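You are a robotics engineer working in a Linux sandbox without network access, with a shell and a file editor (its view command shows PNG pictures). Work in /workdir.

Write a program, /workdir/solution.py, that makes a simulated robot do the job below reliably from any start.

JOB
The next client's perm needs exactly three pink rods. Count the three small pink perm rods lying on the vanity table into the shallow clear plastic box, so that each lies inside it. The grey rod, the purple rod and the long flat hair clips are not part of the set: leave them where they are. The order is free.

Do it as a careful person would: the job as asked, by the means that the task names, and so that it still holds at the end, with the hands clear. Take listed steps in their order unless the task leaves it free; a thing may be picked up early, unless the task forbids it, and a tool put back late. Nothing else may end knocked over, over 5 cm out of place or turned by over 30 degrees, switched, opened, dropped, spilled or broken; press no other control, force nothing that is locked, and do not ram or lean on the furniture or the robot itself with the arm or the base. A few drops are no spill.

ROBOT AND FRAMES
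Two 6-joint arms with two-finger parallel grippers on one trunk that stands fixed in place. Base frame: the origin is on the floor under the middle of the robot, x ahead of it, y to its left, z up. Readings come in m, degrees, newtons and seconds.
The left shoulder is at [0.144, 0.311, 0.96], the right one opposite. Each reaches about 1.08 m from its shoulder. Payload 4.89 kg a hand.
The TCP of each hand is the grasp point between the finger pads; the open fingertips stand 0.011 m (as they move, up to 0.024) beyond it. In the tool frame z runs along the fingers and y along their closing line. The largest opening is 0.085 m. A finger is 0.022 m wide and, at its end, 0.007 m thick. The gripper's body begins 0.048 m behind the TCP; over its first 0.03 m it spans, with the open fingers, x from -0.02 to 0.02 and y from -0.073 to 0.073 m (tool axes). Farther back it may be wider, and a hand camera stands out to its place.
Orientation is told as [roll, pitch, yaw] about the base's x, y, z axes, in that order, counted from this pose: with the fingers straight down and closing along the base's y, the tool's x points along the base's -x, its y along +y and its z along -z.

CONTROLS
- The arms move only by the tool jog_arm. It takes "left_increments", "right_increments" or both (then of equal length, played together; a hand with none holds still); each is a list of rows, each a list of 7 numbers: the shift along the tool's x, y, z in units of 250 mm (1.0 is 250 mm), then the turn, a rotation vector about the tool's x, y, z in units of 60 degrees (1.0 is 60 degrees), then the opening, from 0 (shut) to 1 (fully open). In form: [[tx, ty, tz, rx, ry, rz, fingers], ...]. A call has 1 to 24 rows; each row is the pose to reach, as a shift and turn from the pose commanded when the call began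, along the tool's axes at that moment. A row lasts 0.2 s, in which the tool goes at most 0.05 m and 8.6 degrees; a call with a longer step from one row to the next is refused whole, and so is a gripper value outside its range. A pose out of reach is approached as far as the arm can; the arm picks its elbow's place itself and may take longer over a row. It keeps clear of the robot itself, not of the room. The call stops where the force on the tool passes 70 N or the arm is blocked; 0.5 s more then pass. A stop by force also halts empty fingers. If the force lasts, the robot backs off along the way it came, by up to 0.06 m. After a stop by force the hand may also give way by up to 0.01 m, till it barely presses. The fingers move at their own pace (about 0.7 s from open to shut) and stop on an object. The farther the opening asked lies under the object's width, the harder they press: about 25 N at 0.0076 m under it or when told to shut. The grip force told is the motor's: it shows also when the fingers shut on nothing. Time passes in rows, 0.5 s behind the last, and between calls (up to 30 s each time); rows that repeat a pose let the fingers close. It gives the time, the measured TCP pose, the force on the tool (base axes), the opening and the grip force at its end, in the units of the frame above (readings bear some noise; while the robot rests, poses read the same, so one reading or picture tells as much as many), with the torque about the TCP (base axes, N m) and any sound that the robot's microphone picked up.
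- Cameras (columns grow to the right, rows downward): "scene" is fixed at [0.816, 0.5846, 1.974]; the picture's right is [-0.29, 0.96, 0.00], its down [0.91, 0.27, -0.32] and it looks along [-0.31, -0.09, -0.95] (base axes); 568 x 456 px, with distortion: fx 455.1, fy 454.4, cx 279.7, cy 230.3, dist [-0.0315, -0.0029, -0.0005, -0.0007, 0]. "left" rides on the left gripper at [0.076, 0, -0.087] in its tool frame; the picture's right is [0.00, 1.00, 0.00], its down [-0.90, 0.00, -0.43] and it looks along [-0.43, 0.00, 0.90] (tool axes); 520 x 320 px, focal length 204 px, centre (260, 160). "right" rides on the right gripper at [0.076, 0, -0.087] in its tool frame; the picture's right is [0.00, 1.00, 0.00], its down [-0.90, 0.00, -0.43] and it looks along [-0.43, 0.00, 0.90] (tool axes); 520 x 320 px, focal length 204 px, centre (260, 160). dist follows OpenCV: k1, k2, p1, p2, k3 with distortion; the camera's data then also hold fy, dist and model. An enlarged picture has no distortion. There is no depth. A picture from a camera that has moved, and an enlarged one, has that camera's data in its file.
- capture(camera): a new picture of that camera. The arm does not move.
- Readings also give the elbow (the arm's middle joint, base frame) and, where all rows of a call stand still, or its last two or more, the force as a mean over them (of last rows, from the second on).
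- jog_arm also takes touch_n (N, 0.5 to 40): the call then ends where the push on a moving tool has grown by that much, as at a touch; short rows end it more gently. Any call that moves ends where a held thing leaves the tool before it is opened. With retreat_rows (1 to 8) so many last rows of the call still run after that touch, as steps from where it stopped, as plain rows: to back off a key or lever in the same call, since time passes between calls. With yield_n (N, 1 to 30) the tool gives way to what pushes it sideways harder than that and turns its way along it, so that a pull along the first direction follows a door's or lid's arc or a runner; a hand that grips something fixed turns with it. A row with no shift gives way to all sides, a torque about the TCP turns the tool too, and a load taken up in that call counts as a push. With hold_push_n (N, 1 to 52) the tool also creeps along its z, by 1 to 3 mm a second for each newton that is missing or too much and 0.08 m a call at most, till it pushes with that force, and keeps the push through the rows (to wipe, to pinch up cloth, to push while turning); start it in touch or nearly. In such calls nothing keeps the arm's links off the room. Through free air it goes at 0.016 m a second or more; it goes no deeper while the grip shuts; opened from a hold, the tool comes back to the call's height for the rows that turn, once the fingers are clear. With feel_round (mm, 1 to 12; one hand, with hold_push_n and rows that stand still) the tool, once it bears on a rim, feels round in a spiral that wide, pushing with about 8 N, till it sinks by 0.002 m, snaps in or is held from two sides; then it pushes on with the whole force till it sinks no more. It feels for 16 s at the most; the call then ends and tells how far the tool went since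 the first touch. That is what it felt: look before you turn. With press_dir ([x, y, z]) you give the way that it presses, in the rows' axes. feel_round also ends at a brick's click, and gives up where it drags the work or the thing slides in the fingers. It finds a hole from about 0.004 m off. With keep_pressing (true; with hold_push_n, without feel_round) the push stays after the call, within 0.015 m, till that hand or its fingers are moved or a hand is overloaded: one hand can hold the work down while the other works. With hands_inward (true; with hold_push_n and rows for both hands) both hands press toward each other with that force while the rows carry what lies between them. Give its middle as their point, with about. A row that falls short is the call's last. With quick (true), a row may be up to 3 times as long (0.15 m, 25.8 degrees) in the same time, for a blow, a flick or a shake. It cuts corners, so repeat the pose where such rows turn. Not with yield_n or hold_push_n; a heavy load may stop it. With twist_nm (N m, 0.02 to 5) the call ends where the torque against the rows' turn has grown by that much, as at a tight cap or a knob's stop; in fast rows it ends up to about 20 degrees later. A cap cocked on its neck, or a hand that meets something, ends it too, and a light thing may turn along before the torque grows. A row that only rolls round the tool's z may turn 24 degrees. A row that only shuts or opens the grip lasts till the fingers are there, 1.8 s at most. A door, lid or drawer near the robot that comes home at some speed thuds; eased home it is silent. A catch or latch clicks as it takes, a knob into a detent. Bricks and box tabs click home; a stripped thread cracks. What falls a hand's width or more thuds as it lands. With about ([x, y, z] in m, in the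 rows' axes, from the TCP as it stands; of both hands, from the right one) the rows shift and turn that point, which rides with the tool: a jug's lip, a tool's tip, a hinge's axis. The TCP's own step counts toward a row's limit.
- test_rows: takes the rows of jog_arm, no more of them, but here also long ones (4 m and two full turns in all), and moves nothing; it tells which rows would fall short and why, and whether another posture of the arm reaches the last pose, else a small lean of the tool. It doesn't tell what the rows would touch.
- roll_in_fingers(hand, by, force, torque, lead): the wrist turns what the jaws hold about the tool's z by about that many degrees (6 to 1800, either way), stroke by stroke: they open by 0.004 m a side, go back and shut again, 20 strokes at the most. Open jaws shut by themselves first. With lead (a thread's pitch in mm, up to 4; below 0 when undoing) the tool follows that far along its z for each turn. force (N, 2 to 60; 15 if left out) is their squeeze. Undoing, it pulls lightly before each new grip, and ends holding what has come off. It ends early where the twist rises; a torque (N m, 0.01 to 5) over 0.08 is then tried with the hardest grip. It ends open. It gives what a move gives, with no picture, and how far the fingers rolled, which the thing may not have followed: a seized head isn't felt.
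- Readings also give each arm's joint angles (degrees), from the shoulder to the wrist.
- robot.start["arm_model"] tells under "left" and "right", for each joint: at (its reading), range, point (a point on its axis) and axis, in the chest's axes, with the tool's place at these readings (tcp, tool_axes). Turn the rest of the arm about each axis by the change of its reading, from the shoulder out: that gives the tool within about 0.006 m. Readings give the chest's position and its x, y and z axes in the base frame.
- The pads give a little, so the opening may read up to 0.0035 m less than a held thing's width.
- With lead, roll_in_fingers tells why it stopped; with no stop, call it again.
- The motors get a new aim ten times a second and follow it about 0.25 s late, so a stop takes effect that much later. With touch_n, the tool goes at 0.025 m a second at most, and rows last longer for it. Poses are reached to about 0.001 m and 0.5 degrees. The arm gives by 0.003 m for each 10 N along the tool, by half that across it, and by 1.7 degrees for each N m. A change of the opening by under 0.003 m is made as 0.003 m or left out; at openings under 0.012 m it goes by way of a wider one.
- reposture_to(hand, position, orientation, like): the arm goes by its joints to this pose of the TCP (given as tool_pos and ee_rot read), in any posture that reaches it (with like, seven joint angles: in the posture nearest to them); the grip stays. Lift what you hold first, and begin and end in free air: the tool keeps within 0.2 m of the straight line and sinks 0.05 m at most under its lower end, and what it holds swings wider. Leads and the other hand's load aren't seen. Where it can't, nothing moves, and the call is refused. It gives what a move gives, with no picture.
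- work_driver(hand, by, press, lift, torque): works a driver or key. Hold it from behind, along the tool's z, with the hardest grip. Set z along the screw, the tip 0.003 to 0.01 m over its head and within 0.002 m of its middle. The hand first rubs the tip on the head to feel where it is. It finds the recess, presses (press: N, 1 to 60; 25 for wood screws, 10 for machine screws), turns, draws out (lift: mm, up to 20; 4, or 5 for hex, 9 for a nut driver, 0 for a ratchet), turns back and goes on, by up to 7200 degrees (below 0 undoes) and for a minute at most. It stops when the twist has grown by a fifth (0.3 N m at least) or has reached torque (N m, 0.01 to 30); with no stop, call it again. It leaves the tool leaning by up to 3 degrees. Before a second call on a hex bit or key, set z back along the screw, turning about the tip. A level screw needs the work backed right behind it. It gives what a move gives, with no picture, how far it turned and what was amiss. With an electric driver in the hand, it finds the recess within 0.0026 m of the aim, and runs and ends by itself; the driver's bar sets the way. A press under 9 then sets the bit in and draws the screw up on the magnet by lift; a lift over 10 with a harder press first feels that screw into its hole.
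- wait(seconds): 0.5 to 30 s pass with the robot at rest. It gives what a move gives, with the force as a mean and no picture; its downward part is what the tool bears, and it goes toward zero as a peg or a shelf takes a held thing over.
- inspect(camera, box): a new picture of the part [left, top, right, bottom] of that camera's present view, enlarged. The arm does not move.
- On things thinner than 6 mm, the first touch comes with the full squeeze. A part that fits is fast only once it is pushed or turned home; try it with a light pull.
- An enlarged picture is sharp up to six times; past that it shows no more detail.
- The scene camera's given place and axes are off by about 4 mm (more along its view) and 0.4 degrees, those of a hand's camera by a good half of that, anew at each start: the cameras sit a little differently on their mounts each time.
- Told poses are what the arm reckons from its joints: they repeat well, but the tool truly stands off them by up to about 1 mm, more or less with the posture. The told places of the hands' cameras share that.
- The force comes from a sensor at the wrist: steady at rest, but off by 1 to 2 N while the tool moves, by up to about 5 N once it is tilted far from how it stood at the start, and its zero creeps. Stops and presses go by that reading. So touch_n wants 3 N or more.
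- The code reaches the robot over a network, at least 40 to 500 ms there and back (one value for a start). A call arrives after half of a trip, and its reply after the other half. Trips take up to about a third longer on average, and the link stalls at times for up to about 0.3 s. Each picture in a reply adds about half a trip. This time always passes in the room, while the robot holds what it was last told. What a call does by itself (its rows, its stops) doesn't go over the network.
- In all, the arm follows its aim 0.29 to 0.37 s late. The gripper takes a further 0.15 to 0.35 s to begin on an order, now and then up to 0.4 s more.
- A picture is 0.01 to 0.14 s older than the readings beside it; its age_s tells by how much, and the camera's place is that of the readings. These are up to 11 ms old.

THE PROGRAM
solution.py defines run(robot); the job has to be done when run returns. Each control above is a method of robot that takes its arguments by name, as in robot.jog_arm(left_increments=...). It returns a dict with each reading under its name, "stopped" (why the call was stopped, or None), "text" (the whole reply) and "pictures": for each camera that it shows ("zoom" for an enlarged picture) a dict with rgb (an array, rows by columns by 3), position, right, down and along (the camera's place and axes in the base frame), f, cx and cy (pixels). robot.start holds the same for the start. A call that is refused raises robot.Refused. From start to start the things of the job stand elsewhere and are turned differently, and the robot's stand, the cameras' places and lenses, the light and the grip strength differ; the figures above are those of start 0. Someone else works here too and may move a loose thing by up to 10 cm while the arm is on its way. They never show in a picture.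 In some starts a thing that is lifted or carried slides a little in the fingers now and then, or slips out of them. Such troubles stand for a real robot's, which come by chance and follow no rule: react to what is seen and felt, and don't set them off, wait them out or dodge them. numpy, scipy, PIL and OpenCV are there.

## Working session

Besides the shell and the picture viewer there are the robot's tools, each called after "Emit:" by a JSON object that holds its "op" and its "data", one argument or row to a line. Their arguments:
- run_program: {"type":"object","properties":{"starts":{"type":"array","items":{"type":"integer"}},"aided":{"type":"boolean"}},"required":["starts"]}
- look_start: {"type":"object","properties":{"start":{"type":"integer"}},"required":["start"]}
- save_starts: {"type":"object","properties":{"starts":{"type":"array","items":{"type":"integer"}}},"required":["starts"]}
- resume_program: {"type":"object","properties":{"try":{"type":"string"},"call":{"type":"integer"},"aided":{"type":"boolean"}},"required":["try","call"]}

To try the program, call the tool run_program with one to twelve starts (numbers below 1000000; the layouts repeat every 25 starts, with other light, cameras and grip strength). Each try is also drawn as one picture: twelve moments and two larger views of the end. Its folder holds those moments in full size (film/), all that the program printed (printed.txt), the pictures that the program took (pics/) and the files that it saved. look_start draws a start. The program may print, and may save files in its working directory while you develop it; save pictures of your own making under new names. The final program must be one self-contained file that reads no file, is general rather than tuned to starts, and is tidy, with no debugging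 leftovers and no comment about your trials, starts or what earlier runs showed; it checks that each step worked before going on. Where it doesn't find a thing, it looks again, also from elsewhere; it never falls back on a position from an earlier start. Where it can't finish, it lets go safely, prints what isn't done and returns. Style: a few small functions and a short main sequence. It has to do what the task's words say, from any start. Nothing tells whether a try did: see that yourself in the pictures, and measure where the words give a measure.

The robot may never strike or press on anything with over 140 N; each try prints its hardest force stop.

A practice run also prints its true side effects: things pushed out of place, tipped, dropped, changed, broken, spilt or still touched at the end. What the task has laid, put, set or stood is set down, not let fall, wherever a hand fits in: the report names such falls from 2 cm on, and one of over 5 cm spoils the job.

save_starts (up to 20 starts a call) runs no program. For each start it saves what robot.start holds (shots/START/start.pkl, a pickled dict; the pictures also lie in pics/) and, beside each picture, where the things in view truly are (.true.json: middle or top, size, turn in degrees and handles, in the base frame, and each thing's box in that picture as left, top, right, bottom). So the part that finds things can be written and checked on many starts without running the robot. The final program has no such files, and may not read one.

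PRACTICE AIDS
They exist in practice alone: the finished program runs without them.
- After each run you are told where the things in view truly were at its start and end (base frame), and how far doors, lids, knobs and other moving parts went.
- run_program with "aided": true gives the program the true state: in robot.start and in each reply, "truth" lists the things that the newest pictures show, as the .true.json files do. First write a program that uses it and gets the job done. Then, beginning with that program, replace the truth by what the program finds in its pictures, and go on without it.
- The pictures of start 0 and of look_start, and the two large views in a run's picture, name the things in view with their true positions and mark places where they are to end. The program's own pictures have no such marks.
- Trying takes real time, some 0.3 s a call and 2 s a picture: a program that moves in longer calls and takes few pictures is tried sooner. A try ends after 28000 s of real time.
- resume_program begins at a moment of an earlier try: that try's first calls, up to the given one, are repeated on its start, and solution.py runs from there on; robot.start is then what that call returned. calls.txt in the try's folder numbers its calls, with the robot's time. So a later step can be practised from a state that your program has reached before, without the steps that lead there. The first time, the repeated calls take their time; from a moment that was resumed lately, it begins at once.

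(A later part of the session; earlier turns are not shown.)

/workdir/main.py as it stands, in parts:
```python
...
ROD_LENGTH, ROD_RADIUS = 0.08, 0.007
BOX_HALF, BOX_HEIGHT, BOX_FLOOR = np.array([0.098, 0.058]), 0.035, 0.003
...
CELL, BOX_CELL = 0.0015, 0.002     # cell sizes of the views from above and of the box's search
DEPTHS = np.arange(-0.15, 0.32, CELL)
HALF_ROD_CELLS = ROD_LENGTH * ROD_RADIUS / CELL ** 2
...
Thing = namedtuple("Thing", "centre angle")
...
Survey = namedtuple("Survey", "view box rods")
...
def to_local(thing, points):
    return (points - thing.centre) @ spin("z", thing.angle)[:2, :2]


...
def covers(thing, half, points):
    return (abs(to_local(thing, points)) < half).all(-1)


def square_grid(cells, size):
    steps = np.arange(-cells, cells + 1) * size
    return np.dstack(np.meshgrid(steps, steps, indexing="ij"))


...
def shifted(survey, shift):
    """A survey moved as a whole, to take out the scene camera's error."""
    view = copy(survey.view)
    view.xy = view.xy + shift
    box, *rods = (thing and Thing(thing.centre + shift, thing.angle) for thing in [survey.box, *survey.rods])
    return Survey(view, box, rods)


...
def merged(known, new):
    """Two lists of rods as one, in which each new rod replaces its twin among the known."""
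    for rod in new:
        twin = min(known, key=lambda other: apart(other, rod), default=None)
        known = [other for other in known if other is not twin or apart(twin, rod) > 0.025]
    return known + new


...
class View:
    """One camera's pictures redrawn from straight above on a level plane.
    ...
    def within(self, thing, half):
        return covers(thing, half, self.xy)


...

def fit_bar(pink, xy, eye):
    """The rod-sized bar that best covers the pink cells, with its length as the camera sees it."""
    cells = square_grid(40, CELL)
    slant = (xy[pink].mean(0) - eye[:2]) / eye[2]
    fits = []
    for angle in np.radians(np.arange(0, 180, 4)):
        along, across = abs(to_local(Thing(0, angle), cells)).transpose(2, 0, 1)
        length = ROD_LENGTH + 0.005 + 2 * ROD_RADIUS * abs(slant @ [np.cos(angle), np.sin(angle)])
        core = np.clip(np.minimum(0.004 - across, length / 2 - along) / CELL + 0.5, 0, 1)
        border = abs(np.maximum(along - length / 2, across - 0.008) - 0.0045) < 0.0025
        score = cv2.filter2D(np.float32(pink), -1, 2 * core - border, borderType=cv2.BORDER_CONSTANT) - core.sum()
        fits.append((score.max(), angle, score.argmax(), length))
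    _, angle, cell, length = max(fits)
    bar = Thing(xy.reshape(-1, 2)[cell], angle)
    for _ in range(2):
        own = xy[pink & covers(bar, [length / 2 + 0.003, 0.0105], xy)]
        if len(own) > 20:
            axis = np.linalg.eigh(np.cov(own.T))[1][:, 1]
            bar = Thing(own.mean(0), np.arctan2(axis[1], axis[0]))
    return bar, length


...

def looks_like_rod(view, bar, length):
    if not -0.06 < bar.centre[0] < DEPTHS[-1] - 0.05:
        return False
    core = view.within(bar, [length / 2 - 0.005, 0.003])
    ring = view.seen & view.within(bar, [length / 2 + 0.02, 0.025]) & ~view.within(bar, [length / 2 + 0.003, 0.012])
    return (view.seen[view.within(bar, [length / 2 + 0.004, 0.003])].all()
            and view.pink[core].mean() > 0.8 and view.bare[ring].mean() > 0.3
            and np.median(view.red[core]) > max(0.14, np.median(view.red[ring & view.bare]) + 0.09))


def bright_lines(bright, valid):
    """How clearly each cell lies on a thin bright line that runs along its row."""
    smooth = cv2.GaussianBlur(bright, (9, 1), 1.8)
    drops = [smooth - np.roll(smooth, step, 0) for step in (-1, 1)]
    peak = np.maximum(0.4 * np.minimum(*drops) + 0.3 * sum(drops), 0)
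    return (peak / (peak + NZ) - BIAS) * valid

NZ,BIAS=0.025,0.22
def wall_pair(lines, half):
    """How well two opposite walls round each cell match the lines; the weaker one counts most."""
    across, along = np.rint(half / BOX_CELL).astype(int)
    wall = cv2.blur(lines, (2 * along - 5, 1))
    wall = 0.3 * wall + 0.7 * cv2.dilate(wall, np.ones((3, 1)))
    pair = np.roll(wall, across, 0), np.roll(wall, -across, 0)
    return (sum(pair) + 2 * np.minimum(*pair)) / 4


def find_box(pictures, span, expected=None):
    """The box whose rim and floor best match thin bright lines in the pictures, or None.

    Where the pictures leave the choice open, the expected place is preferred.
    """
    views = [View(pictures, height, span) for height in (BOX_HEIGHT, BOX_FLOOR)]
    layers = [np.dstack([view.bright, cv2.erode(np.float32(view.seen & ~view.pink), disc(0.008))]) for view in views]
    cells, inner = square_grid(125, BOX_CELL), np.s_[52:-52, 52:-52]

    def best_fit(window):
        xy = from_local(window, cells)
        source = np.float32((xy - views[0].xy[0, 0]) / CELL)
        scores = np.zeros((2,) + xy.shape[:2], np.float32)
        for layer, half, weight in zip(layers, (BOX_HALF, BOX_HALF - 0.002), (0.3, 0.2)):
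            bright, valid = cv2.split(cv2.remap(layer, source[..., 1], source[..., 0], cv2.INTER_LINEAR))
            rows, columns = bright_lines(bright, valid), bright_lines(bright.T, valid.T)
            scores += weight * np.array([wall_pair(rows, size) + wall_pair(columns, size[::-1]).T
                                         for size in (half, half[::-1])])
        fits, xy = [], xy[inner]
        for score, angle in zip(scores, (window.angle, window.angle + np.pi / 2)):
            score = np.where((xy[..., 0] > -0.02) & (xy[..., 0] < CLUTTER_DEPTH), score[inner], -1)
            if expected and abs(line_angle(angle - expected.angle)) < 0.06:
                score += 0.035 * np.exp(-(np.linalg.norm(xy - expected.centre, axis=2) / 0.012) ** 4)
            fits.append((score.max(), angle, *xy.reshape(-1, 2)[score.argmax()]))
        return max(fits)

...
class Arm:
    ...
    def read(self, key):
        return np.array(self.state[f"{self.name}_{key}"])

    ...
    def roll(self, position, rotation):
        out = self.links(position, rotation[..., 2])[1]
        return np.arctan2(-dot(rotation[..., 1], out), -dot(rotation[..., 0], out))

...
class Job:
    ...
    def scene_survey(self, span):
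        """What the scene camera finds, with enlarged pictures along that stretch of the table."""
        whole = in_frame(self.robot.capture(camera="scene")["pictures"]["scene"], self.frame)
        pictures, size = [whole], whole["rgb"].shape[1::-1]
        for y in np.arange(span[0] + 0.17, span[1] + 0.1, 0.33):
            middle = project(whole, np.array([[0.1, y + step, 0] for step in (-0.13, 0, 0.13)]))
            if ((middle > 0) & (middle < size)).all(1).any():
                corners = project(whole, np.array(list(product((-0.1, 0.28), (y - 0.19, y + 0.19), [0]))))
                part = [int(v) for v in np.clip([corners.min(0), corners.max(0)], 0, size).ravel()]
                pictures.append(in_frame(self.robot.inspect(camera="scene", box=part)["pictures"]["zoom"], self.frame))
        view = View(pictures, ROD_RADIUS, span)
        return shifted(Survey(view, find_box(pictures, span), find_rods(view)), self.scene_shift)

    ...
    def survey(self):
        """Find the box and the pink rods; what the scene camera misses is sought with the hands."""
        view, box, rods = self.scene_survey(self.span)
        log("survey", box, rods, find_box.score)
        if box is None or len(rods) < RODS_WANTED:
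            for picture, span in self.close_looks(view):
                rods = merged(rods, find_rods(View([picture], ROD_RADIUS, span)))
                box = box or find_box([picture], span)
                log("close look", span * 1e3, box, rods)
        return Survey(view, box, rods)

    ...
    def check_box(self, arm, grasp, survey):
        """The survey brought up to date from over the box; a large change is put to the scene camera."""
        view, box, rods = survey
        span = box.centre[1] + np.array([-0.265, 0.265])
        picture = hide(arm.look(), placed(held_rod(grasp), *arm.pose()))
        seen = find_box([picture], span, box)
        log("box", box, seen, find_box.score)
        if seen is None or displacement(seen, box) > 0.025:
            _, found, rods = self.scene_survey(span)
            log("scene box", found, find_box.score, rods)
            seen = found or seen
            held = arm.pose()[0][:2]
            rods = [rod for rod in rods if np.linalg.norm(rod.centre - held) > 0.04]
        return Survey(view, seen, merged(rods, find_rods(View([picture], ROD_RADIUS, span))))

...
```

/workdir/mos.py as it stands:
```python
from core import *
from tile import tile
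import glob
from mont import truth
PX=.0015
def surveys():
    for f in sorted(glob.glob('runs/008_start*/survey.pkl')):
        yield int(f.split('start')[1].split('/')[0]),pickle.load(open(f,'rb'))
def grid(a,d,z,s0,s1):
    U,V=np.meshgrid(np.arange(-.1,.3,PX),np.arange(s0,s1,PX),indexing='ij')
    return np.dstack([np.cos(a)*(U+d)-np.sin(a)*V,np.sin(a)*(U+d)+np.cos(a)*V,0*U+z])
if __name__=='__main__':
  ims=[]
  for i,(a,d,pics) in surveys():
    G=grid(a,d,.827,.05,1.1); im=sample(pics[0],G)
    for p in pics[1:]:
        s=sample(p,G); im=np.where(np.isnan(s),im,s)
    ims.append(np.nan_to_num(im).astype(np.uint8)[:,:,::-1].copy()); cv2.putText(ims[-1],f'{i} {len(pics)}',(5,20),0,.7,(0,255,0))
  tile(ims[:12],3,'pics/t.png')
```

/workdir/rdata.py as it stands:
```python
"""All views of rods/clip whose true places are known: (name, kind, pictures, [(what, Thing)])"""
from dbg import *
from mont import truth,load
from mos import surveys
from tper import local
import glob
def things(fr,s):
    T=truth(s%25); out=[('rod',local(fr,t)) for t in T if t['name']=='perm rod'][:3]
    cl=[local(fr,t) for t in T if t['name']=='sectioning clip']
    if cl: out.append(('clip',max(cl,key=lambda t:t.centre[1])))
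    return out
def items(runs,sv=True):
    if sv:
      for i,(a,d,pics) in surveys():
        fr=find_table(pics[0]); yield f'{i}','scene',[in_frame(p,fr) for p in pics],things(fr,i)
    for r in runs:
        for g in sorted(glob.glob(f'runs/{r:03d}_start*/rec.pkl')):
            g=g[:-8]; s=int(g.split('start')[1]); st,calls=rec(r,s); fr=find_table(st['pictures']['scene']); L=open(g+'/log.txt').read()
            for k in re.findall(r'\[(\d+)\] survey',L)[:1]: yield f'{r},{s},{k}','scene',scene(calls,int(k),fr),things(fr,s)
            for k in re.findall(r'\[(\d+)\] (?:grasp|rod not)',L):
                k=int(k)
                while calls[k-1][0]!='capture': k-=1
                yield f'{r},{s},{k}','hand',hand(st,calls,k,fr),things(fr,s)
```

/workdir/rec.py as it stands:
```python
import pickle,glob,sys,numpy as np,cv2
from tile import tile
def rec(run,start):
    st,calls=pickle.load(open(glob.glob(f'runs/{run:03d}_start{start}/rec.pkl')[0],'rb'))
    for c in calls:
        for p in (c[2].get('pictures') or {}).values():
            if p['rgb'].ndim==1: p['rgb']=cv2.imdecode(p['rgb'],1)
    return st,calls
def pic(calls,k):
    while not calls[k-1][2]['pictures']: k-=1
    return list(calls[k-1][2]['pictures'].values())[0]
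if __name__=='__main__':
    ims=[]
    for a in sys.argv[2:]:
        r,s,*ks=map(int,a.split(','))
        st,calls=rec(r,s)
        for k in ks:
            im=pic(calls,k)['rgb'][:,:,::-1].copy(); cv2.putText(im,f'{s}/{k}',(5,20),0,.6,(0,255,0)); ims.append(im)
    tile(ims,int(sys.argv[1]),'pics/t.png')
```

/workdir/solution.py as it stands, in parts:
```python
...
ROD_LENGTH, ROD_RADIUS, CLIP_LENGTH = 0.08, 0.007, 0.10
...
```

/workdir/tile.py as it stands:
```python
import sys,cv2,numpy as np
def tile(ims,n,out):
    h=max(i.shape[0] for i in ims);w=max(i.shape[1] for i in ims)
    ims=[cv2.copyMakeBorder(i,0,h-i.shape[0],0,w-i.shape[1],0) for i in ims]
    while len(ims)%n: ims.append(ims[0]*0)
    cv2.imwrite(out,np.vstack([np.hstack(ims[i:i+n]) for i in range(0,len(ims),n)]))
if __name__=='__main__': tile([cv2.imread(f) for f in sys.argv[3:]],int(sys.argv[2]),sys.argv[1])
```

```bash
cd /workdir && cat dev.py; echo ------; cat rtest.py; echo ------; cat dbg.py; echo -----; cat sumlog.sh; ls runs
```

```text
import pickle, traceback
def _fmt(x):
    if isinstance(x,Thing): return f'({x.centre[0]:.3f},{x.centre[1]:.3f},{np.degrees(line_angle(x.angle)):.0f})'
    if isinstance(x,list): return '['+' '.join(y[:150] if isinstance(y,str) else _fmt(y) for y in x)+']'
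    if isinstance(x,np.ndarray) and x.ndim: return '['+' '.join(f'{v:.1f}' for v in x.ravel())+']'
    if isinstance(x,(float,np.floating,np.ndarray)): return f'{float(x):.4g}'
    return str(x)[:60]
def log(*a):
    with open('log.txt','a') as f: f.write(f'[{len(log.calls)}] '+' '.join(map(_fmt,a))+'\n')
log.calls=[]
class _Rec:
    def __init__(s,r): s.r=r; s.start=r.start; s.Refused=r.Refused
    def __getattr__(s,n):
        def f(**k):
            o=getattr(s.r,n)(**k); log.calls.append((n,k,{**o,'pictures':{c:{**p,'rgb':cv2.imencode('.png',p['rgb'])[1].ravel()} for c,p in (o.get('pictures') or {}).items()}}))
            if o.get('stopped'): log('STOP',n,o['stopped'][:75])
            if 'sound' in o.get('text','') or 'heard' in o.get('text',''): log('SOUND',[l for l in o['text'].split('\n') if 'sound' in l or 'heard' in l])
            return o
        return f
_run=run
def run(robot):
    try: _run(_Rec(robot))
    finally: pickle.dump((robot.start,log.calls),open('rec.pkl','wb'))
------
from rdata import *
# every survey must give three rods; no picture may give a rod at the clip's place
N=0
for i,(a,d,pics) in surveys():
    fr=find_table(pics[0]); R=find_rods(View([in_frame(p,fr) for p in pics],ROD_RADIUS,(-.5,1.3))); N+=1
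    if len(R)!=3: print(i,len(R))
for r in map(int,sys.argv[1:]):
  for g in sorted(glob.glob(f'runs/{r:03d}_start*/rec.pkl')):
    g=g[:-8]; s=int(g.split('start')[1]); st,calls=rec(r,s); fr=find_table(st['pictures']['scene']); L=open(g+'/log.txt').read()
    clip=[t for w,t in things(fr,s) if w=='clip']
    for k,w in re.findall(r'\[(\d+)\] (survey|grasp|rod not|close look|box)',L):
        k=int(k)
        while not calls[k-1][2]['pictures']: k-=1
        sc=calls[k-1][1]['camera']=='scene'
        if sc and w!='survey': continue
        P=scene(calls,k,fr) if sc else hand(st,calls,k,fr); N+=1
        R=find_rods(View(P,ROD_RADIUS,(-.5,1.3)))
        if w=='survey' and len(R)!=3 or w in('grasp','rod not') and not R or any(apart(c,x)<.03 for c in clip for x in R): print(f'{r},{s},{k}',w,[x.centre.round(3).tolist() for x in R],flush=True)
print(N)
------
from main import *
from rec import rec
from tile import tile
import re,sys
def hand(st,calls,k,fr):
    while calls[k-1][0]!='capture': k-=1
    n,kw,o=calls[k-1]
    class R: start=st; capture=staticmethod(lambda camera:o)
    arm=Arm(R,kw['camera'],fr); arm.state=[c for c in calls[:k] if c[0]=='jog_arm'][-1][2]
    return [arm.look()]
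def scene(calls,k,fr):
    j=k-1
    while calls[j][0]=='inspect': j-=1
    return [in_frame(list(c[2]['pictures'].values())[0],fr) for c in calls[j:k]]
def show(P,span,sc=2):
    v=View(P,ROD_RADIUS,span); pts=np.dstack([v.xy,0*v.x+ROD_RADIUS]); rgb=np.full(pts.shape,np.nan,np.float32)
    for p in P:
        s=sample(p,pts); rgb=np.where(np.isnan(s),rgb,s)
    a=np.nan_to_num(rgb).astype(np.uint8)[:,:,::-1].copy(); b=np.dstack([v.bare*120,np.clip(v.red*500,0,255),v.pink*255]).astype(np.uint8)
    rods=find_rods(v); im=cv2.resize(np.hstack([a,b]),None,fx=sc,fy=sc,interpolation=cv2.INTER_NEAREST)
    for r in rods:
        o=((outline(r,[.04,.007])-v.xy[0,0])/CELL*sc+sc/2)[:,::-1].astype(np.int32); cv2.polylines(im,[o],True,(0,255,0))
    return im,v,rods
def get(run,s,k):
    st,calls=rec(run,s); fr=find_table(st['pictures']['scene'])
    while not calls[k-1][2]['pictures']: k-=1
    return scene(calls,k,fr) if calls[k-1][1]['camera']=='scene' else hand(st,calls,k,fr)
if __name__=='__main__':
    ims=[]
    for a in sys.argv[1:]:
        r,s,k,y=a.split(','); ims.append(show(get(int(r),int(s),int(k)),float(y)+np.array([-.15,.15]))[0])
    tile(ims,2,'pics/t.png')
-----
#!/bin/bash
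# unusual lines of the logs of a run
for d in runs/$1_*; do echo "== $d"; python3 - $d/log.txt <<'P'
import sys,re
for l in open(sys.argv[1]):
    l=l.rstrip()
    if ' survey ' in l and l.count('(')==4: continue
    if ' spot ' in l: continue
    if ' box ' in l and 'None' not in l and 'scene' not in l: continue
    m=re.search(r'down \[(\S+) (\S+) (\S+)\] None (\S+)',l)
    if m and abs(float(m[3]))<1.2 and float(m[4])>.01: continue
    m=re.search(r'grasp \w+ err \[(\S+) (\S+) (\S+)\] open (\S+) \[(\S+) (\S+) (\S+)\]',l)
    if m and abs(float(m[3]))<1.2 and (abs(float(m[4])-.014)<.0011 or abs(float(m[4])-.08)<.001) and abs(float(m[7]))<3: continue
    if ' plan ' in l and float(l.split()[-1])<6: continue
    print(l[:135])
P
done
003_start0
006_start0
007_start0
008_start26
008_start28
008_start29
008_start31
008_start32
008_start33
008_start35
008_start39
008_start40
008_start42
008_start45
008_start48
009_start100
009_start103
009_start105
010_start111
010_start114
010_start128
010_start130
011_start151
011_start152
011_start154
011_start156
011_start157
011_start158
011_start159
011_start160
011_start162
011_start163
```

```bash
cd /workdir && cp main.py main_bars.py && cp solution.py solution_run011.py && diff <(sed -n '1,/^def bright_lines/p' solution.py) <(sed -n '1,/^def bright_lines/p' main.py); cat rdata.py; cat rec.py
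```

```text
25c25
< ROD_LENGTH, ROD_RADIUS, CLIP_LENGTH = 0.08, 0.007, 0.10
---
> ROD_LENGTH, ROD_RADIUS = 0.08, 0.007
35a36
> HALF_ROD_CELLS = ROD_LENGTH * ROD_RADIUS / CELL ** 2
73a75,83
> def covers(thing, half, points):
>     return (abs(to_local(thing, points)) < half).all(-1)
> 
> 
> def square_grid(cells, size):
>     steps = np.arange(-cells, cells + 1) * size
>     return np.dstack(np.meshgrid(steps, steps, indexing="ij"))
> 
> 
170c180
<         return (abs(to_local(thing, self.xy)) < half).all(2)
---
>         return covers(thing, half, self.xy)
194,196c204,205
<     """The rod or the longer clip that best explains the pink cells: (thing, length, is_rod)."""
<     steps = np.arange(-40, 41) * CELL
<     cells = np.dstack(np.meshgrid(steps, steps, indexing="ij"))
---
>     """The rod-sized bar that best covers the pink cells, with its length as the camera sees it."""
>     cells = square_grid(40, CELL)
201,208c210,215
<         stretch = 0.005 + 2 * ROD_RADIUS * abs(slant @ [np.cos(angle), np.sin(angle)])
<         for length, is_rod in ((ROD_LENGTH + stretch, True), (CLIP_LENGTH + stretch, False)):
<             core = np.clip(np.minimum(0.004 - across, length / 2 - along) / CELL + 0.5, 0, 1)
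<             flank = (along < length / 2) & (across > 0.01) & (across < 0.015)
<             score = cv2.filter2D(pink.astype(np.float32), -1, 2 * core - flank,
<                                  borderType=cv2.BORDER_CONSTANT) - core.sum()
<             fits.append((score.max(), angle, score.argmax(), length, is_rod))
<     _, angle, cell, length, is_rod = max(fits)
---
>         length = ROD_LENGTH + 0.005 + 2 * ROD_RADIUS * abs(slant @ [np.cos(angle), np.sin(angle)])
>         core = np.clip(np.minimum(0.004 - across, length / 2 - along) / CELL + 0.5, 0, 1)
>         border = abs(np.maximum(along - length / 2, across - 0.008) - 0.0045) < 0.0025
>         score = cv2.filter2D(np.float32(pink), -1, 2 * core - border, borderType=cv2.BORDER_CONSTANT) - core.sum()
>         fits.append((score.max(), angle, score.argmax(), length))
>     _, angle, cell, length = max(fits)
211c218
<         own = xy[pink & (abs(to_local(bar, xy)) < [length / 2 + 0.005, 0.0105]).all(2)]
---
>         own = xy[pink & covers(bar, [length / 2 + 0.003, 0.0105], xy)]
215c222,234
<     return bar, length, is_rod
---
>     return bar, length
> 
> 
> def split_patch(pink, xy, eye):
>     """The rod-sized bars in one pink patch. A bar that runs on beyond its ends is a hair clip."""
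>     bars = []
>     while pink.sum() > HALF_ROD_CELLS and len(bars) < 5:
>         bar, length = fit_bar(pink, xy, eye)
>         pink = pink & ~covers(bar, [length / 2 + 0.001, 0.009], xy)
>         bars.append((bar, length))
>     clips = [bar for bar, length in bars
>              if (pink & covers(bar, [length / 2 + 0.025, 0.004], xy)).sum() > 0.008 ** 2 / CELL ** 2]
>     return [(bar, length) for bar, length in bars if not any(covers(clip, [0.04, 0.016], bar.centre) for clip in clips)]
220,221c239
<     count, labels, stats, _ = cv2.connectedComponentsWithStats(view.pink.astype(np.uint8))
<     least = 0.5 * ROD_LENGTH * ROD_RADIUS * 2 / CELL ** 2
---
>     _, labels, stats, _ = cv2.connectedComponentsWithStats(np.uint8(view.pink))
223c241
<     for label in np.flatnonzero(stats[1:, cv2.CC_STAT_AREA] > least) + 1:
---
>     for label in np.flatnonzero(stats[1:, cv2.CC_STAT_AREA] > HALF_ROD_CELLS) + 1:
226,233c244,245
<         pink, xy = labels[crop] == label, view.xy[crop]
<         for _ in range(5):
<             if pink.sum() < least:
<                 break
<             bar, length, is_rod = fit_bar(pink, xy, view.eye)
<             pink &= (abs(to_local(bar, xy)) > [length / 2 + 0.002, 0.009]).any(2)
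<             if is_rod and looks_like_rod(view, bar, length):
<                 rods.append(bar)
---
>         bars = split_patch(labels[crop] == label, view.xy[crop], view.eye)
>         rods += [bar for bar, length in bars if looks_like_rod(view, bar, length)]
"""All views of rods/clip whose true places are known: (name, kind, pictures, [(what, Thing)])"""
from dbg import *
from mont import truth,load
from mos import surveys
from tper import local
import glob
def things(fr,s):
    T=truth(s%25); out=[('rod',local(fr,t)) for t in T if t['name']=='perm rod'][:3]
    cl=[local(fr,t) for t in T if t['name']=='sectioning clip']
    if cl: out.append(('clip',max(cl,key=lambda t:t.centre[1])))
    return out
def items(runs,sv=True):
    if sv:
      for i,(a,d,pics) in surveys():
        fr=find_table(pics[0]); yield f'{i}','scene',[in_frame(p,fr) for p in pics],things(fr,i)
    for r in runs:
        for g in sorted(glob.glob(f'runs/{r:03d}_start*/rec.pkl')):
            g=g[:-8]; s=int(g.split('start')[1]); st,calls=rec(r,s); fr=find_table(st['pictures']['scene']); L=open(g+'/log.txt').read()
            for k in re.findall(r'\[(\d+)\] survey',L)[:1]: yield f'{r},{s},{k}','scene',scene(calls,int(k),fr),things(fr,s)
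            for k in re.findall(r'\[(\d+)\] (?:grasp|rod not)',L):
                k=int(k)
                while calls[k-1][0]!='capture': k-=1
                yield f'{r},{s},{k}','hand',hand(st,calls,k,fr),things(fr,s)
import pickle,glob,sys,numpy as np,cv2
from tile import tile
def rec(run,start):
    st,calls=pickle.load(open(glob.glob(f'runs/{run:03d}_start{start}/rec.pkl')[0],'rb'))
    for c in calls:
        for p in (c[2].get('pictures') or {}).values():
            if p['rgb'].ndim==1: p['rgb']=cv2.imdecode(p['rgb'],1)
    return st,calls
def pic(calls,k):
    while not calls[k-1][2]['pictures']: k-=1
    return list(calls[k-1][2]['pictures'].values())[0]
if __name__=='__main__':
    ims=[]
    for a in sys.argv[2:]:
        r,s,*ks=map(int,a.split(','))
        st,calls=rec(r,s)
        for k in ks:
            im=pic(calls,k)['rgb'][:,:,::-1].copy(); cv2.putText(im,f'{s}/{k}',(5,20),0,.6,(0,255,0)); ims.append(im)
    tile(ims,int(sys.argv[1]),'pics/t.png')
```

```bash
cd /workdir && time python3 rtest.py 9 10 11
```

```text
9,100,70 grasp [[0.065, 0.209], [0.141, 0.112]]
10,114,52 grasp [[0.151, 0.409], [0.184, 0.246], [0.175, 0.165]]
10,128,33 grasp [[0.153, 0.212], [0.172, 0.414]]
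10,128,60 box [[0.153, 0.215]]
11,151,51 grasp [[0.093, 0.336], [0.174, 0.158]]
11,154,55 grasp [[0.069, 0.216], [0.181, 0.217], [0.203, 0.202]]
11,154,72 survey [[0.057, 0.535], [0.053, 0.758], [0.131, 0.512], [0.176, 0.213]]
11,154,92 survey [[0.057, 0.535], [0.066, 0.559], [0.131, 0.512], [0.176, 0.213]]
11,156,33 grasp [[0.099, 0.242], [0.169, 0.162], [0.196, 0.331]]
11,157,51 grasp [[0.048, 0.558], [0.118, 0.311], [0.149, 0.2]]
11,158,60 box [[0.168, 0.156]]
200
real	2m7.085s
user	2m1.955s
sys	0m6.042s
```

```bash
cd /workdir && python3 dbg.py 11,154,72,0.213 11,154,55,0.213 9,100,70,0.112 10,114,52,0.2 10,128,33,0.212 11,151,51,0.158
```

```text
(no output)
```

View /workdir/pics/t.png

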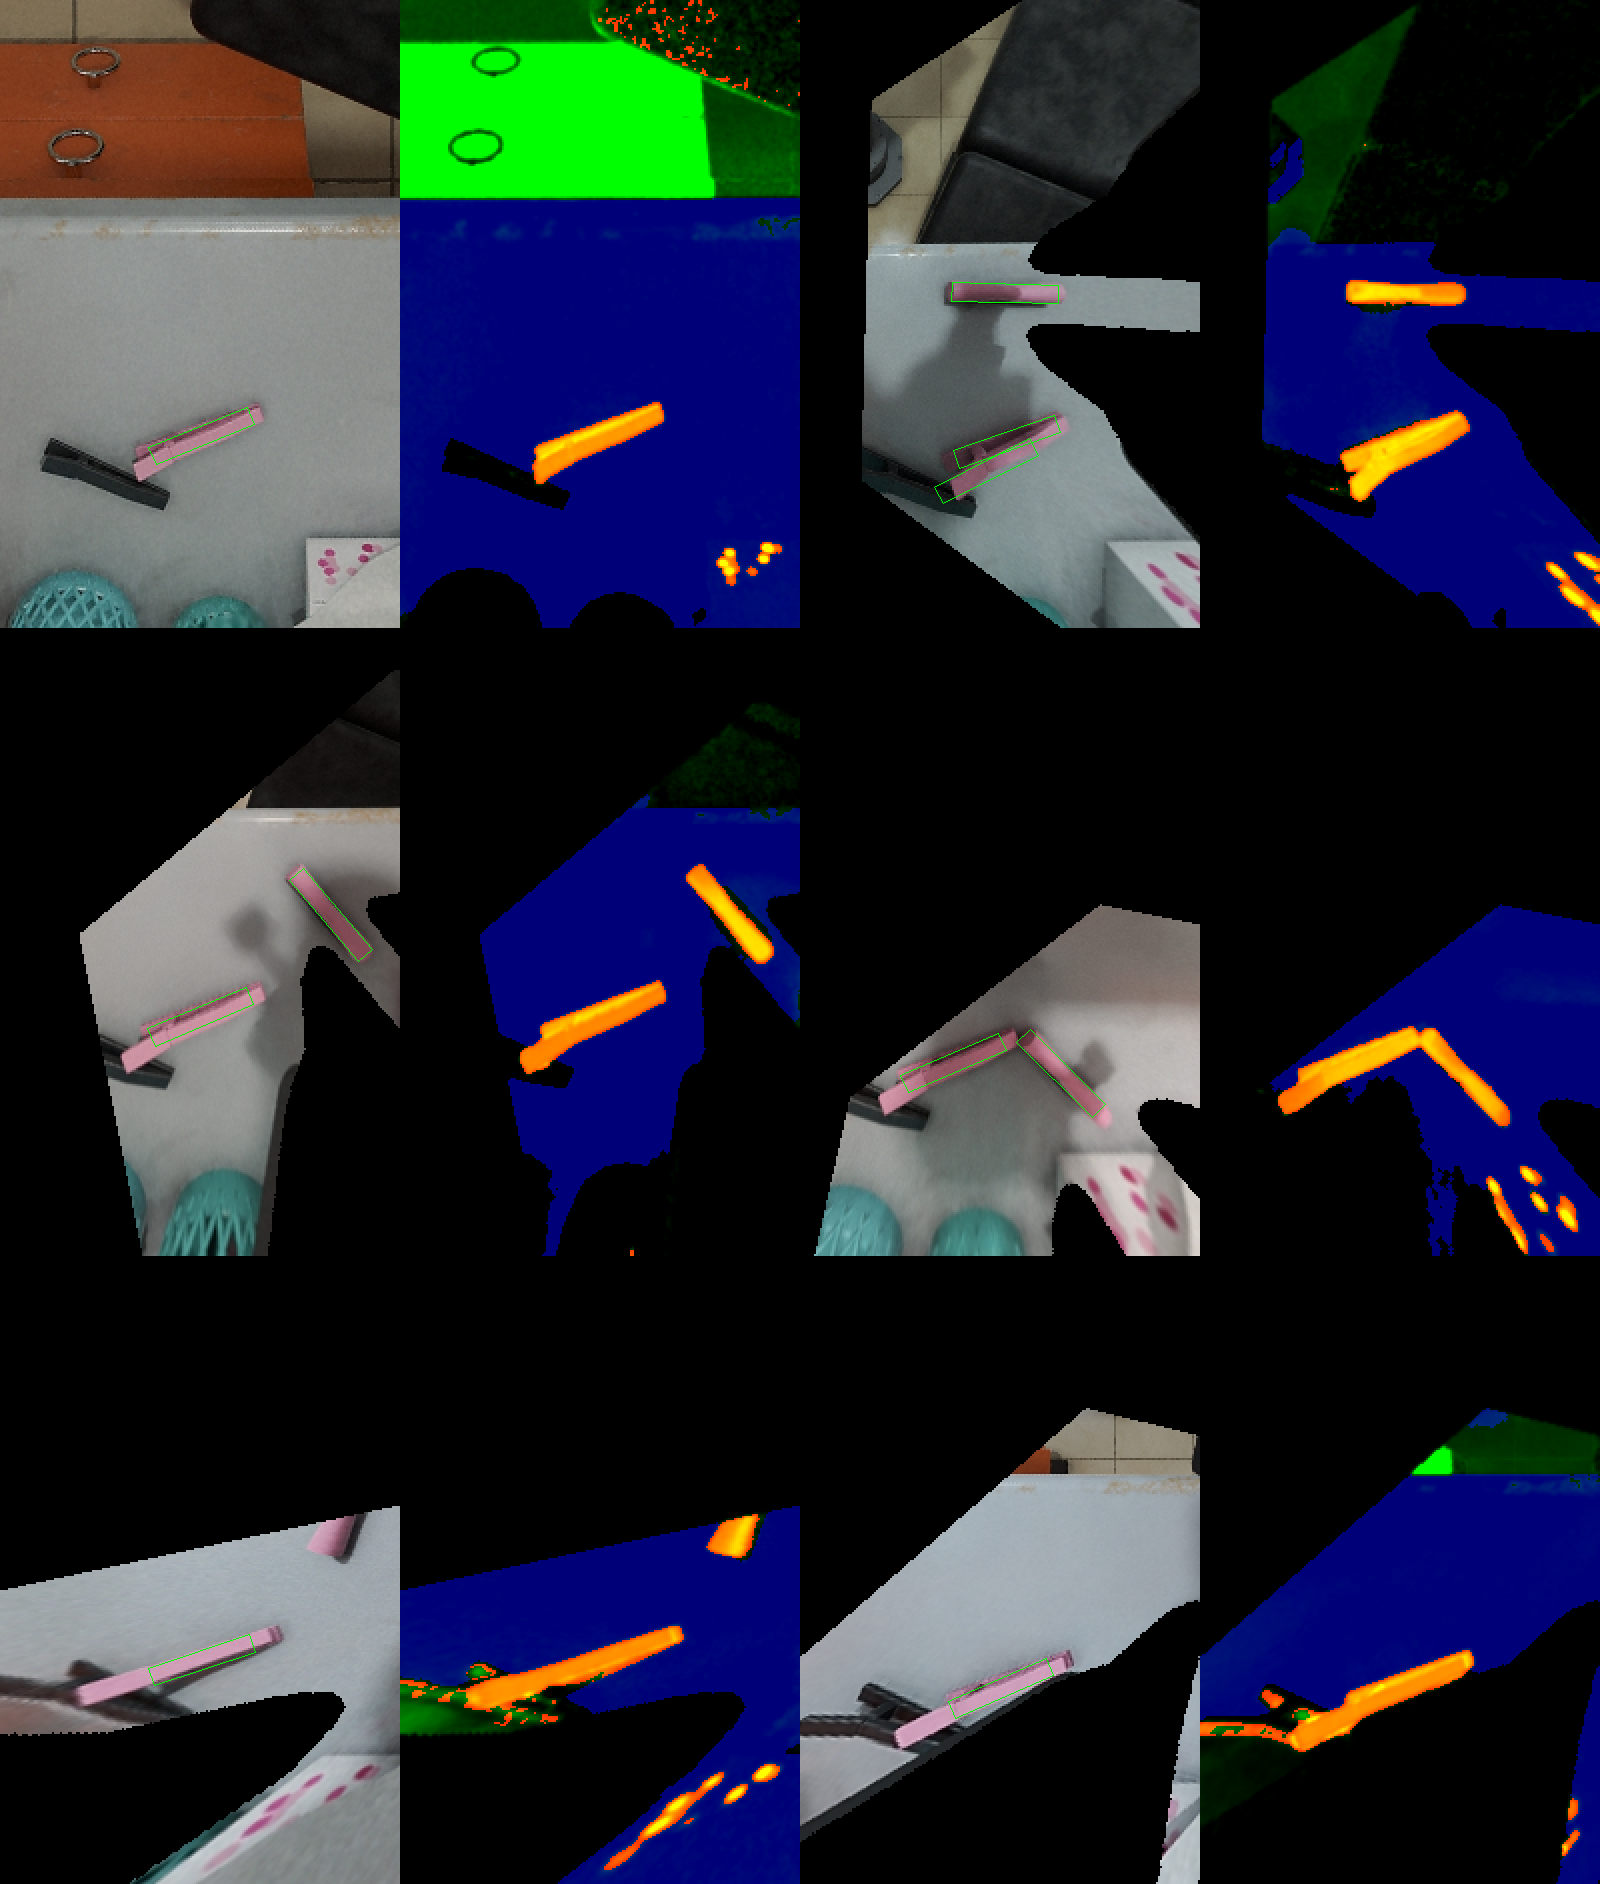

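```bash
cd /workdir && python3 - <<'P'
s=open('main.py').read()
a=s.index('def fit_bar'); b=s.index('def looks_like_rod')
new='''def fit_bar(pink, xy, eye, lengths):
    """The bar of one of these lengths that best explains the pink cells.

    Gives the bar, its half sizes as the camera sees them, and its true length.
    """
    cells = square_grid(44, CELL)
    slant = (xy[pink].mean(0) - eye[:2]) / eye[2]
    fits = []
    for angle, length in product(np.radians(np.arange(0, 180, 4)), lengths):
        along, across = abs(to_local(Thing(0, angle), cells)).transpose(2, 0, 1)
        end = length / 2 + 0.0025 + ROD_RADIUS * abs(slant @ [np.cos(angle), np.sin(angle)])
        core = np.clip(np.minimum(0.004 - across, end - along) / CELL + 0.5, 0, 1)
        flank = (along < end) & (across > 0.01) & (across < 0.015)
        score = cv2.filter2D(np.float32(pink), -1, 2 * core - flank, borderType=cv2.BORDER_CONSTANT) - core.sum()
        fits.append((score.max(), angle, score.argmax(), end, length))
    _, angle, cell, end, length = max(fits)
    bar = Thing(xy.reshape(-1, 2)[cell], angle)
    for _ in range(2):
        own = xy[pink & covers(bar, [end + 0.004, 0.0105], xy)]
        if len(own) > 20:
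            axis = np.linalg.eigh(np.cov(own.T))[1][:, 1]
            bar = Thing(own.mean(0), np.arctan2(axis[1], axis[0]))
    side = ROD_RADIUS + (length == CLIP_LENGTH) * 0.015 * abs(slant @ [-np.sin(angle), np.cos(angle)])
    return bar, np.array([end, side]), length


def find_rods(view, box):
    """The pink rods. Pink patches are taken apart into rods and, outside the box, the longer hair clips."""
    _, labels, stats, middles = cv2.connectedComponentsWithStats(np.uint8(view.pink))
    rods = []
    for label in np.flatnonzero(stats[1:, cv2.CC_STAT_AREA] > HALF_ROD_CELLS) + 1:
        left, top, width, height = stats[label, :4]
        crop = np.s_[top:top + height, left:left + width]
        pink, xy = labels[crop] == label, view.xy[crop]
        boxed = box and covers(box, BOX_HALF, xy[pink].mean(0))
        for _ in range(5):
            if pink.sum() < HALF_ROD_CELLS:
                break
            bar, half, length = fit_bar(pink, xy, view.eye, [ROD_LENGTH] if boxed else [ROD_LENGTH, CLIP_LENGTH])
            pink &= ~covers(bar, half + 0.002, xy)
            if length == ROD_LENGTH and looks_like_rod(view, bar, half[0]):
                rods.append(bar)
    return rods


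'''
s=s[:a]+new+s[b:]
s=s.replace("_, labels, stats, middles = cv2","_, labels, stats, _ = cv2")
a=s.index('def looks_like_rod'); b=s.index('def bright_lines')
s=s[:a]+'''def looks_like_rod(view, bar, end):
    """Whether the bar is pink throughout and lies, wholly in sight, on the bare table."""
    if not -0.06 < bar.centre[0] < DEPTHS[-1] - 0.05:
        return False
    core = view.within(bar, [end - 0.005, 0.003])
    ring = view.seen & view.within(bar, [end + 0.02, 0.025]) & ~view.within(bar, [end + 0.003, 0.012])
    return (view.seen[view.within(bar, [end + 0.004, 0.003])].all()
            and view.pink[core].mean() > 0.8 and view.bare[ring].mean() > 0.3
            and np.median(view.red[core]) > max(0.14, np.median(view.red[ring & view.bare]) + 0.09))


'''+s[b:]
s=s.replace("ROD_LENGTH, ROD_RADIUS = 0.08, 0.007","ROD_LENGTH, ROD_RADIUS, CLIP_LENGTH = 0.08, 0.007, 0.10")
s=s.replace("def find_rods(view, box):","def find_rods(view, box=None):")
s=s.replace('''        view = View(pictures, ROD_RADIUS, span)
        return shifted(Survey(view, find_box(pictures, span), find_rods(view)), self.scene_shift)''','''        view, box = View(pictures, ROD_RADIUS, span), find_box(pictures, span)
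        return shifted(Survey(view, box, find_rods(view, box)), self.scene_shift)''')
s=s.replace('''                rods = merged(rods, find_rods(View([picture], ROD_RADIUS, span)))
                box = box or find_box([picture], span)
''','''                box = box or find_box([picture], span)
                rods = merged(rods, find_rods(View([picture], ROD_RADIUS, span), box))
''')
s=s.replace("return Survey(view, seen, merged(rods, find_rods(View([picture], ROD_RADIUS, span))))","return Survey(view, seen, merged(rods, find_rods(View([picture], ROD_RADIUS, span), seen)))")

# box score
a=s.index('def bright_lines'); b=s.index('def find_box')
s=s[:a]+'''def bright_lines(bright, valid):
    """How clearly, against the picture's grain, each cell lies on a thin bright line along its row."""
    smooth = cv2.GaussianBlur(bright, (9, 1), 1.2)
    drop = smooth - (np.roll(smooth, -1, 0) + np.roll(smooth, 1, 0)) / 2
    grain = 0.0024 + 2 * np.median(np.append(abs(drop[valid > 0.9]), 0))
    peak = np.maximum(drop, 0)
    return (peak / (peak + grain) - 0.22) * valid


def wall_pair(lines, half):
    """How well two opposite walls round each cell match the lines; the weaker one counts more."""
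    across, along = np.rint(half / BOX_CELL).astype(int)
    wall = cv2.blur(lines, (2 * along - 5, 1))
    for share in (0.7, 0.4):
        wall += share * (cv2.dilate(wall, np.ones((3, 1))) - wall)
    pair = np.roll(wall, across, 0), np.roll(wall, -across, 0)
    return 0.375 * sum(pair) + 0.25 * np.minimum(*pair)


'''+s[b:]
s=s.replace('''        for layer, half, weight in zip(layers, (BOX_HALF, BOX_HALF - 0.002), (0.3, 0.2)):''','''        for layer, half in zip(layers, (BOX_HALF, BOX_HALF - 0.002)):''')
s=s.replace('''            scores += weight * np.array([wall_pair(rows, size) + wall_pair(columns, size[::-1]).T
                                         for size in (half, half[::-1])])''','''            scores += [(wall_pair(rows, size) + wall_pair(columns, size[::-1]).T) / 4 for size in (half, half[::-1])]''')
open('main.py','w').write(s)
P
cat btune.py; cat bdata.py
```

```text
import numpy as np,cv2,pickle,sys
V=[(n,k,[cv2.split(x.astype(np.float32)) for x in it]) for n,k,it in pickle.load(open('bdata.pkl','rb'))]
def lines(b,v,p):
    sm=cv2.GaussianBlur(b,(9,1),p['bl']); dr=[sm-(np.roll(sm,s,0)*(1-p['d2'])+p['d2']*np.roll(sm,2*s,0)) for s in(-1,1)]
    pk=np.maximum(p['mix']*np.minimum(*dr)+(1-p['mix'])/2*sum(dr),0)
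    if p['rel']: nz=p['nz']*.3+p['rel']*np.median(abs(dr[0][v>.9]))
    else: nz=p['nz']
    return (pk/(pk+nz)-p['bias'])*v
def pair(l,half,p):
    a,b=half; w=cv2.blur(l,(2*b-5,1)); w=(1-p['dm'])*w+p['dm']*cv2.dilate(w,np.ones((3,1)))
    if p['dm2']: w=(1-p['dm2'])*w+p['dm2']*cv2.dilate(w,np.ones((3,1)))
    q=np.roll(w,a,0),np.roll(w,-a,0); return (1-p['mn'])*sum(q)/2+p['mn']*np.minimum(*q)
def maps(it,p):
    S=0
    for (b,v),h,w in zip(it,((49,29),(49-p['fi'],29-p['fi'])),(1-p['wf'],p['wf'])):
        r,c=lines(b,v,p),lines(b.T.copy(),v.T,p)
        S=S+w/2*np.array([pair(r,z,p)+pair(c,z[::-1],p).T for z in(h,h[::-1])])
    return S[:,52:-52,52:-52]
X=np.arange(-73,74)*.002; d=np.hypot(*np.meshgrid(X,X)); ring=(d>.025)&(d<.1); dk=cv2.getStructuringElement(cv2.MORPH_ELLIPSE,(9,9))
K=np.array([v[1]=='scene' for v in V])
def ev(p):
    R=[];NUL=[]
    for n,k,it in V:
        m,m2=maps(it,p); t=m[d<.008].max(); R.append([t,t-max(m[d>.011].max(),m2.max()),t-np.median(m)])
        NUL.append(cv2.dilate(m,dk)[ring])
    return np.array(R),np.array(NUL)
def rates(R,NUL,th,bonus):
    top=(R[:,0]-np.minimum(R[:,1],0))
    acc=(R[:,0]+bonus>np.maximum(th,R[:,0]-R[:,1]))[~K]; fa=(NUL+bonus>np.maximum(th,top)[:,None])[~K]
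    return 1-acc.mean(),fa.mean()
def obj(p):
    R,N=ev(p); s=R[K,2].mean()
    return -np.mean(np.exp(-R[K,1]/s/.1))-.5*np.mean(np.exp(-(R[~K,1]/s+.08)/.08))-np.mean(np.exp(-(R[:,0]/s+.05)/.08))
if __name__=='__main__':
  p=dict(bl=1.8,d2=0,mix=.4,nz=.025,rel=0,bias=.22,dm=.7,dm2=0,mn=.5,fi=1,wf=.4)
  def report():
    R,N=ev(p); print('scene min score/margin',R[K,:2].min(0).round(3),'hand pct',np.percentile(R[~K,:2],[0,5,20,50],axis=0).round(3).T.tolist())
    print([(th,b,np.round(rates(R,N,th,b),3).tolist()) for th in(.03,.05,.08) for b in(.02,.035,.05)],flush=True)
  report()
  opts=dict(d2=[0,.5,1],rel=[0,1,2,4],mix=[1,.7,.4,0],dm2=[0,.4,.7],dm=[.4,.7,1],nz=[.008,.015,.025,.04],wf=[.3,.4,.5],fi=[1,2],bias=[.12,.17,.22,.28,.35],bl=[1.2,1.8,3],mn=[.25,.5,.75])
  best=obj(p); print(best)
  for it in range(3):
      for k,vs in opts.items():
        for v in vs:
            if v==p[k]: continue
            o=obj({**p,k:v})
            if o>best: best=o; p[k]=v
      print(best,p,flush=True)
  report()
from rdata import *
import pickle
out=[]; g=square_grid(125,BOX_CELL)
def add(n,k,P,b):
    item=[]
    for z in (BOX_HEIGHT,BOX_FLOOR):
        v=View(P,z,b.centre[1]+np.array([-.3,.3])); c=np.float32((from_local(b,g)-v.xy[0,0])/CELL)
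        item.append(cv2.remap(np.dstack([v.bright,cv2.erode(np.float32(v.seen&~v.pink),disc(.008))]),c[...,1],c[...,0],cv2.INTER_LINEAR).astype(np.float16))
    out.append((n,k,item))
def shift_of(P,tr):
    rods=find_rods(View(P,ROD_RADIUS,(-.3,1.3)))
    E=[r.centre-min(tr,key=lambda t:apart(t,r)).centre for r in rods]
    return np.median([e for e in E if np.linalg.norm(e)<.03],0)
def tbox(fr,s): return local(fr,[t for t in truth(s%25) if t['name']=='clear box'][0])
for i,(a,d,pics) in surveys():
    fr=find_table(pics[0]); P=[in_frame(p,fr) for p in pics]; b=tbox(fr,i)
    add(f'{i}','scene',P,Thing(b.centre+shift_of(P,[t for w,t in things(fr,i) if w=='rod']),b.angle))
for r in map(int,sys.argv[1:]):
  for f in sorted(glob.glob(f'runs/{r:03d}_start*/rec.pkl')):
    f=f[:-8]; s=int(f.split('start')[1]); st,calls=rec(r,s); fr=find_table(st['pictures']['scene']); L=open(f+'/log.txt').read(); b=tbox(fr,s)
    k=int(re.findall(r'\[(\d+)\] survey',L)[0]); P=scene(calls,k,fr)
    add(f'{s}/{k}','scene',P,Thing(b.centre+shift_of(P,[t for w,t in things(fr,s) if w=='rod']),b.angle))
    ks=[int(k) for k in re.findall(r'\[(\d+)\] box',L)]
    for k in ks[::3 if s==100 else 1]: add(f'{s}/{k}','hand',hand(st,calls,k,fr),b)
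pickle.dump(out,open('bdata.pkl','wb')); print(len(out))
```

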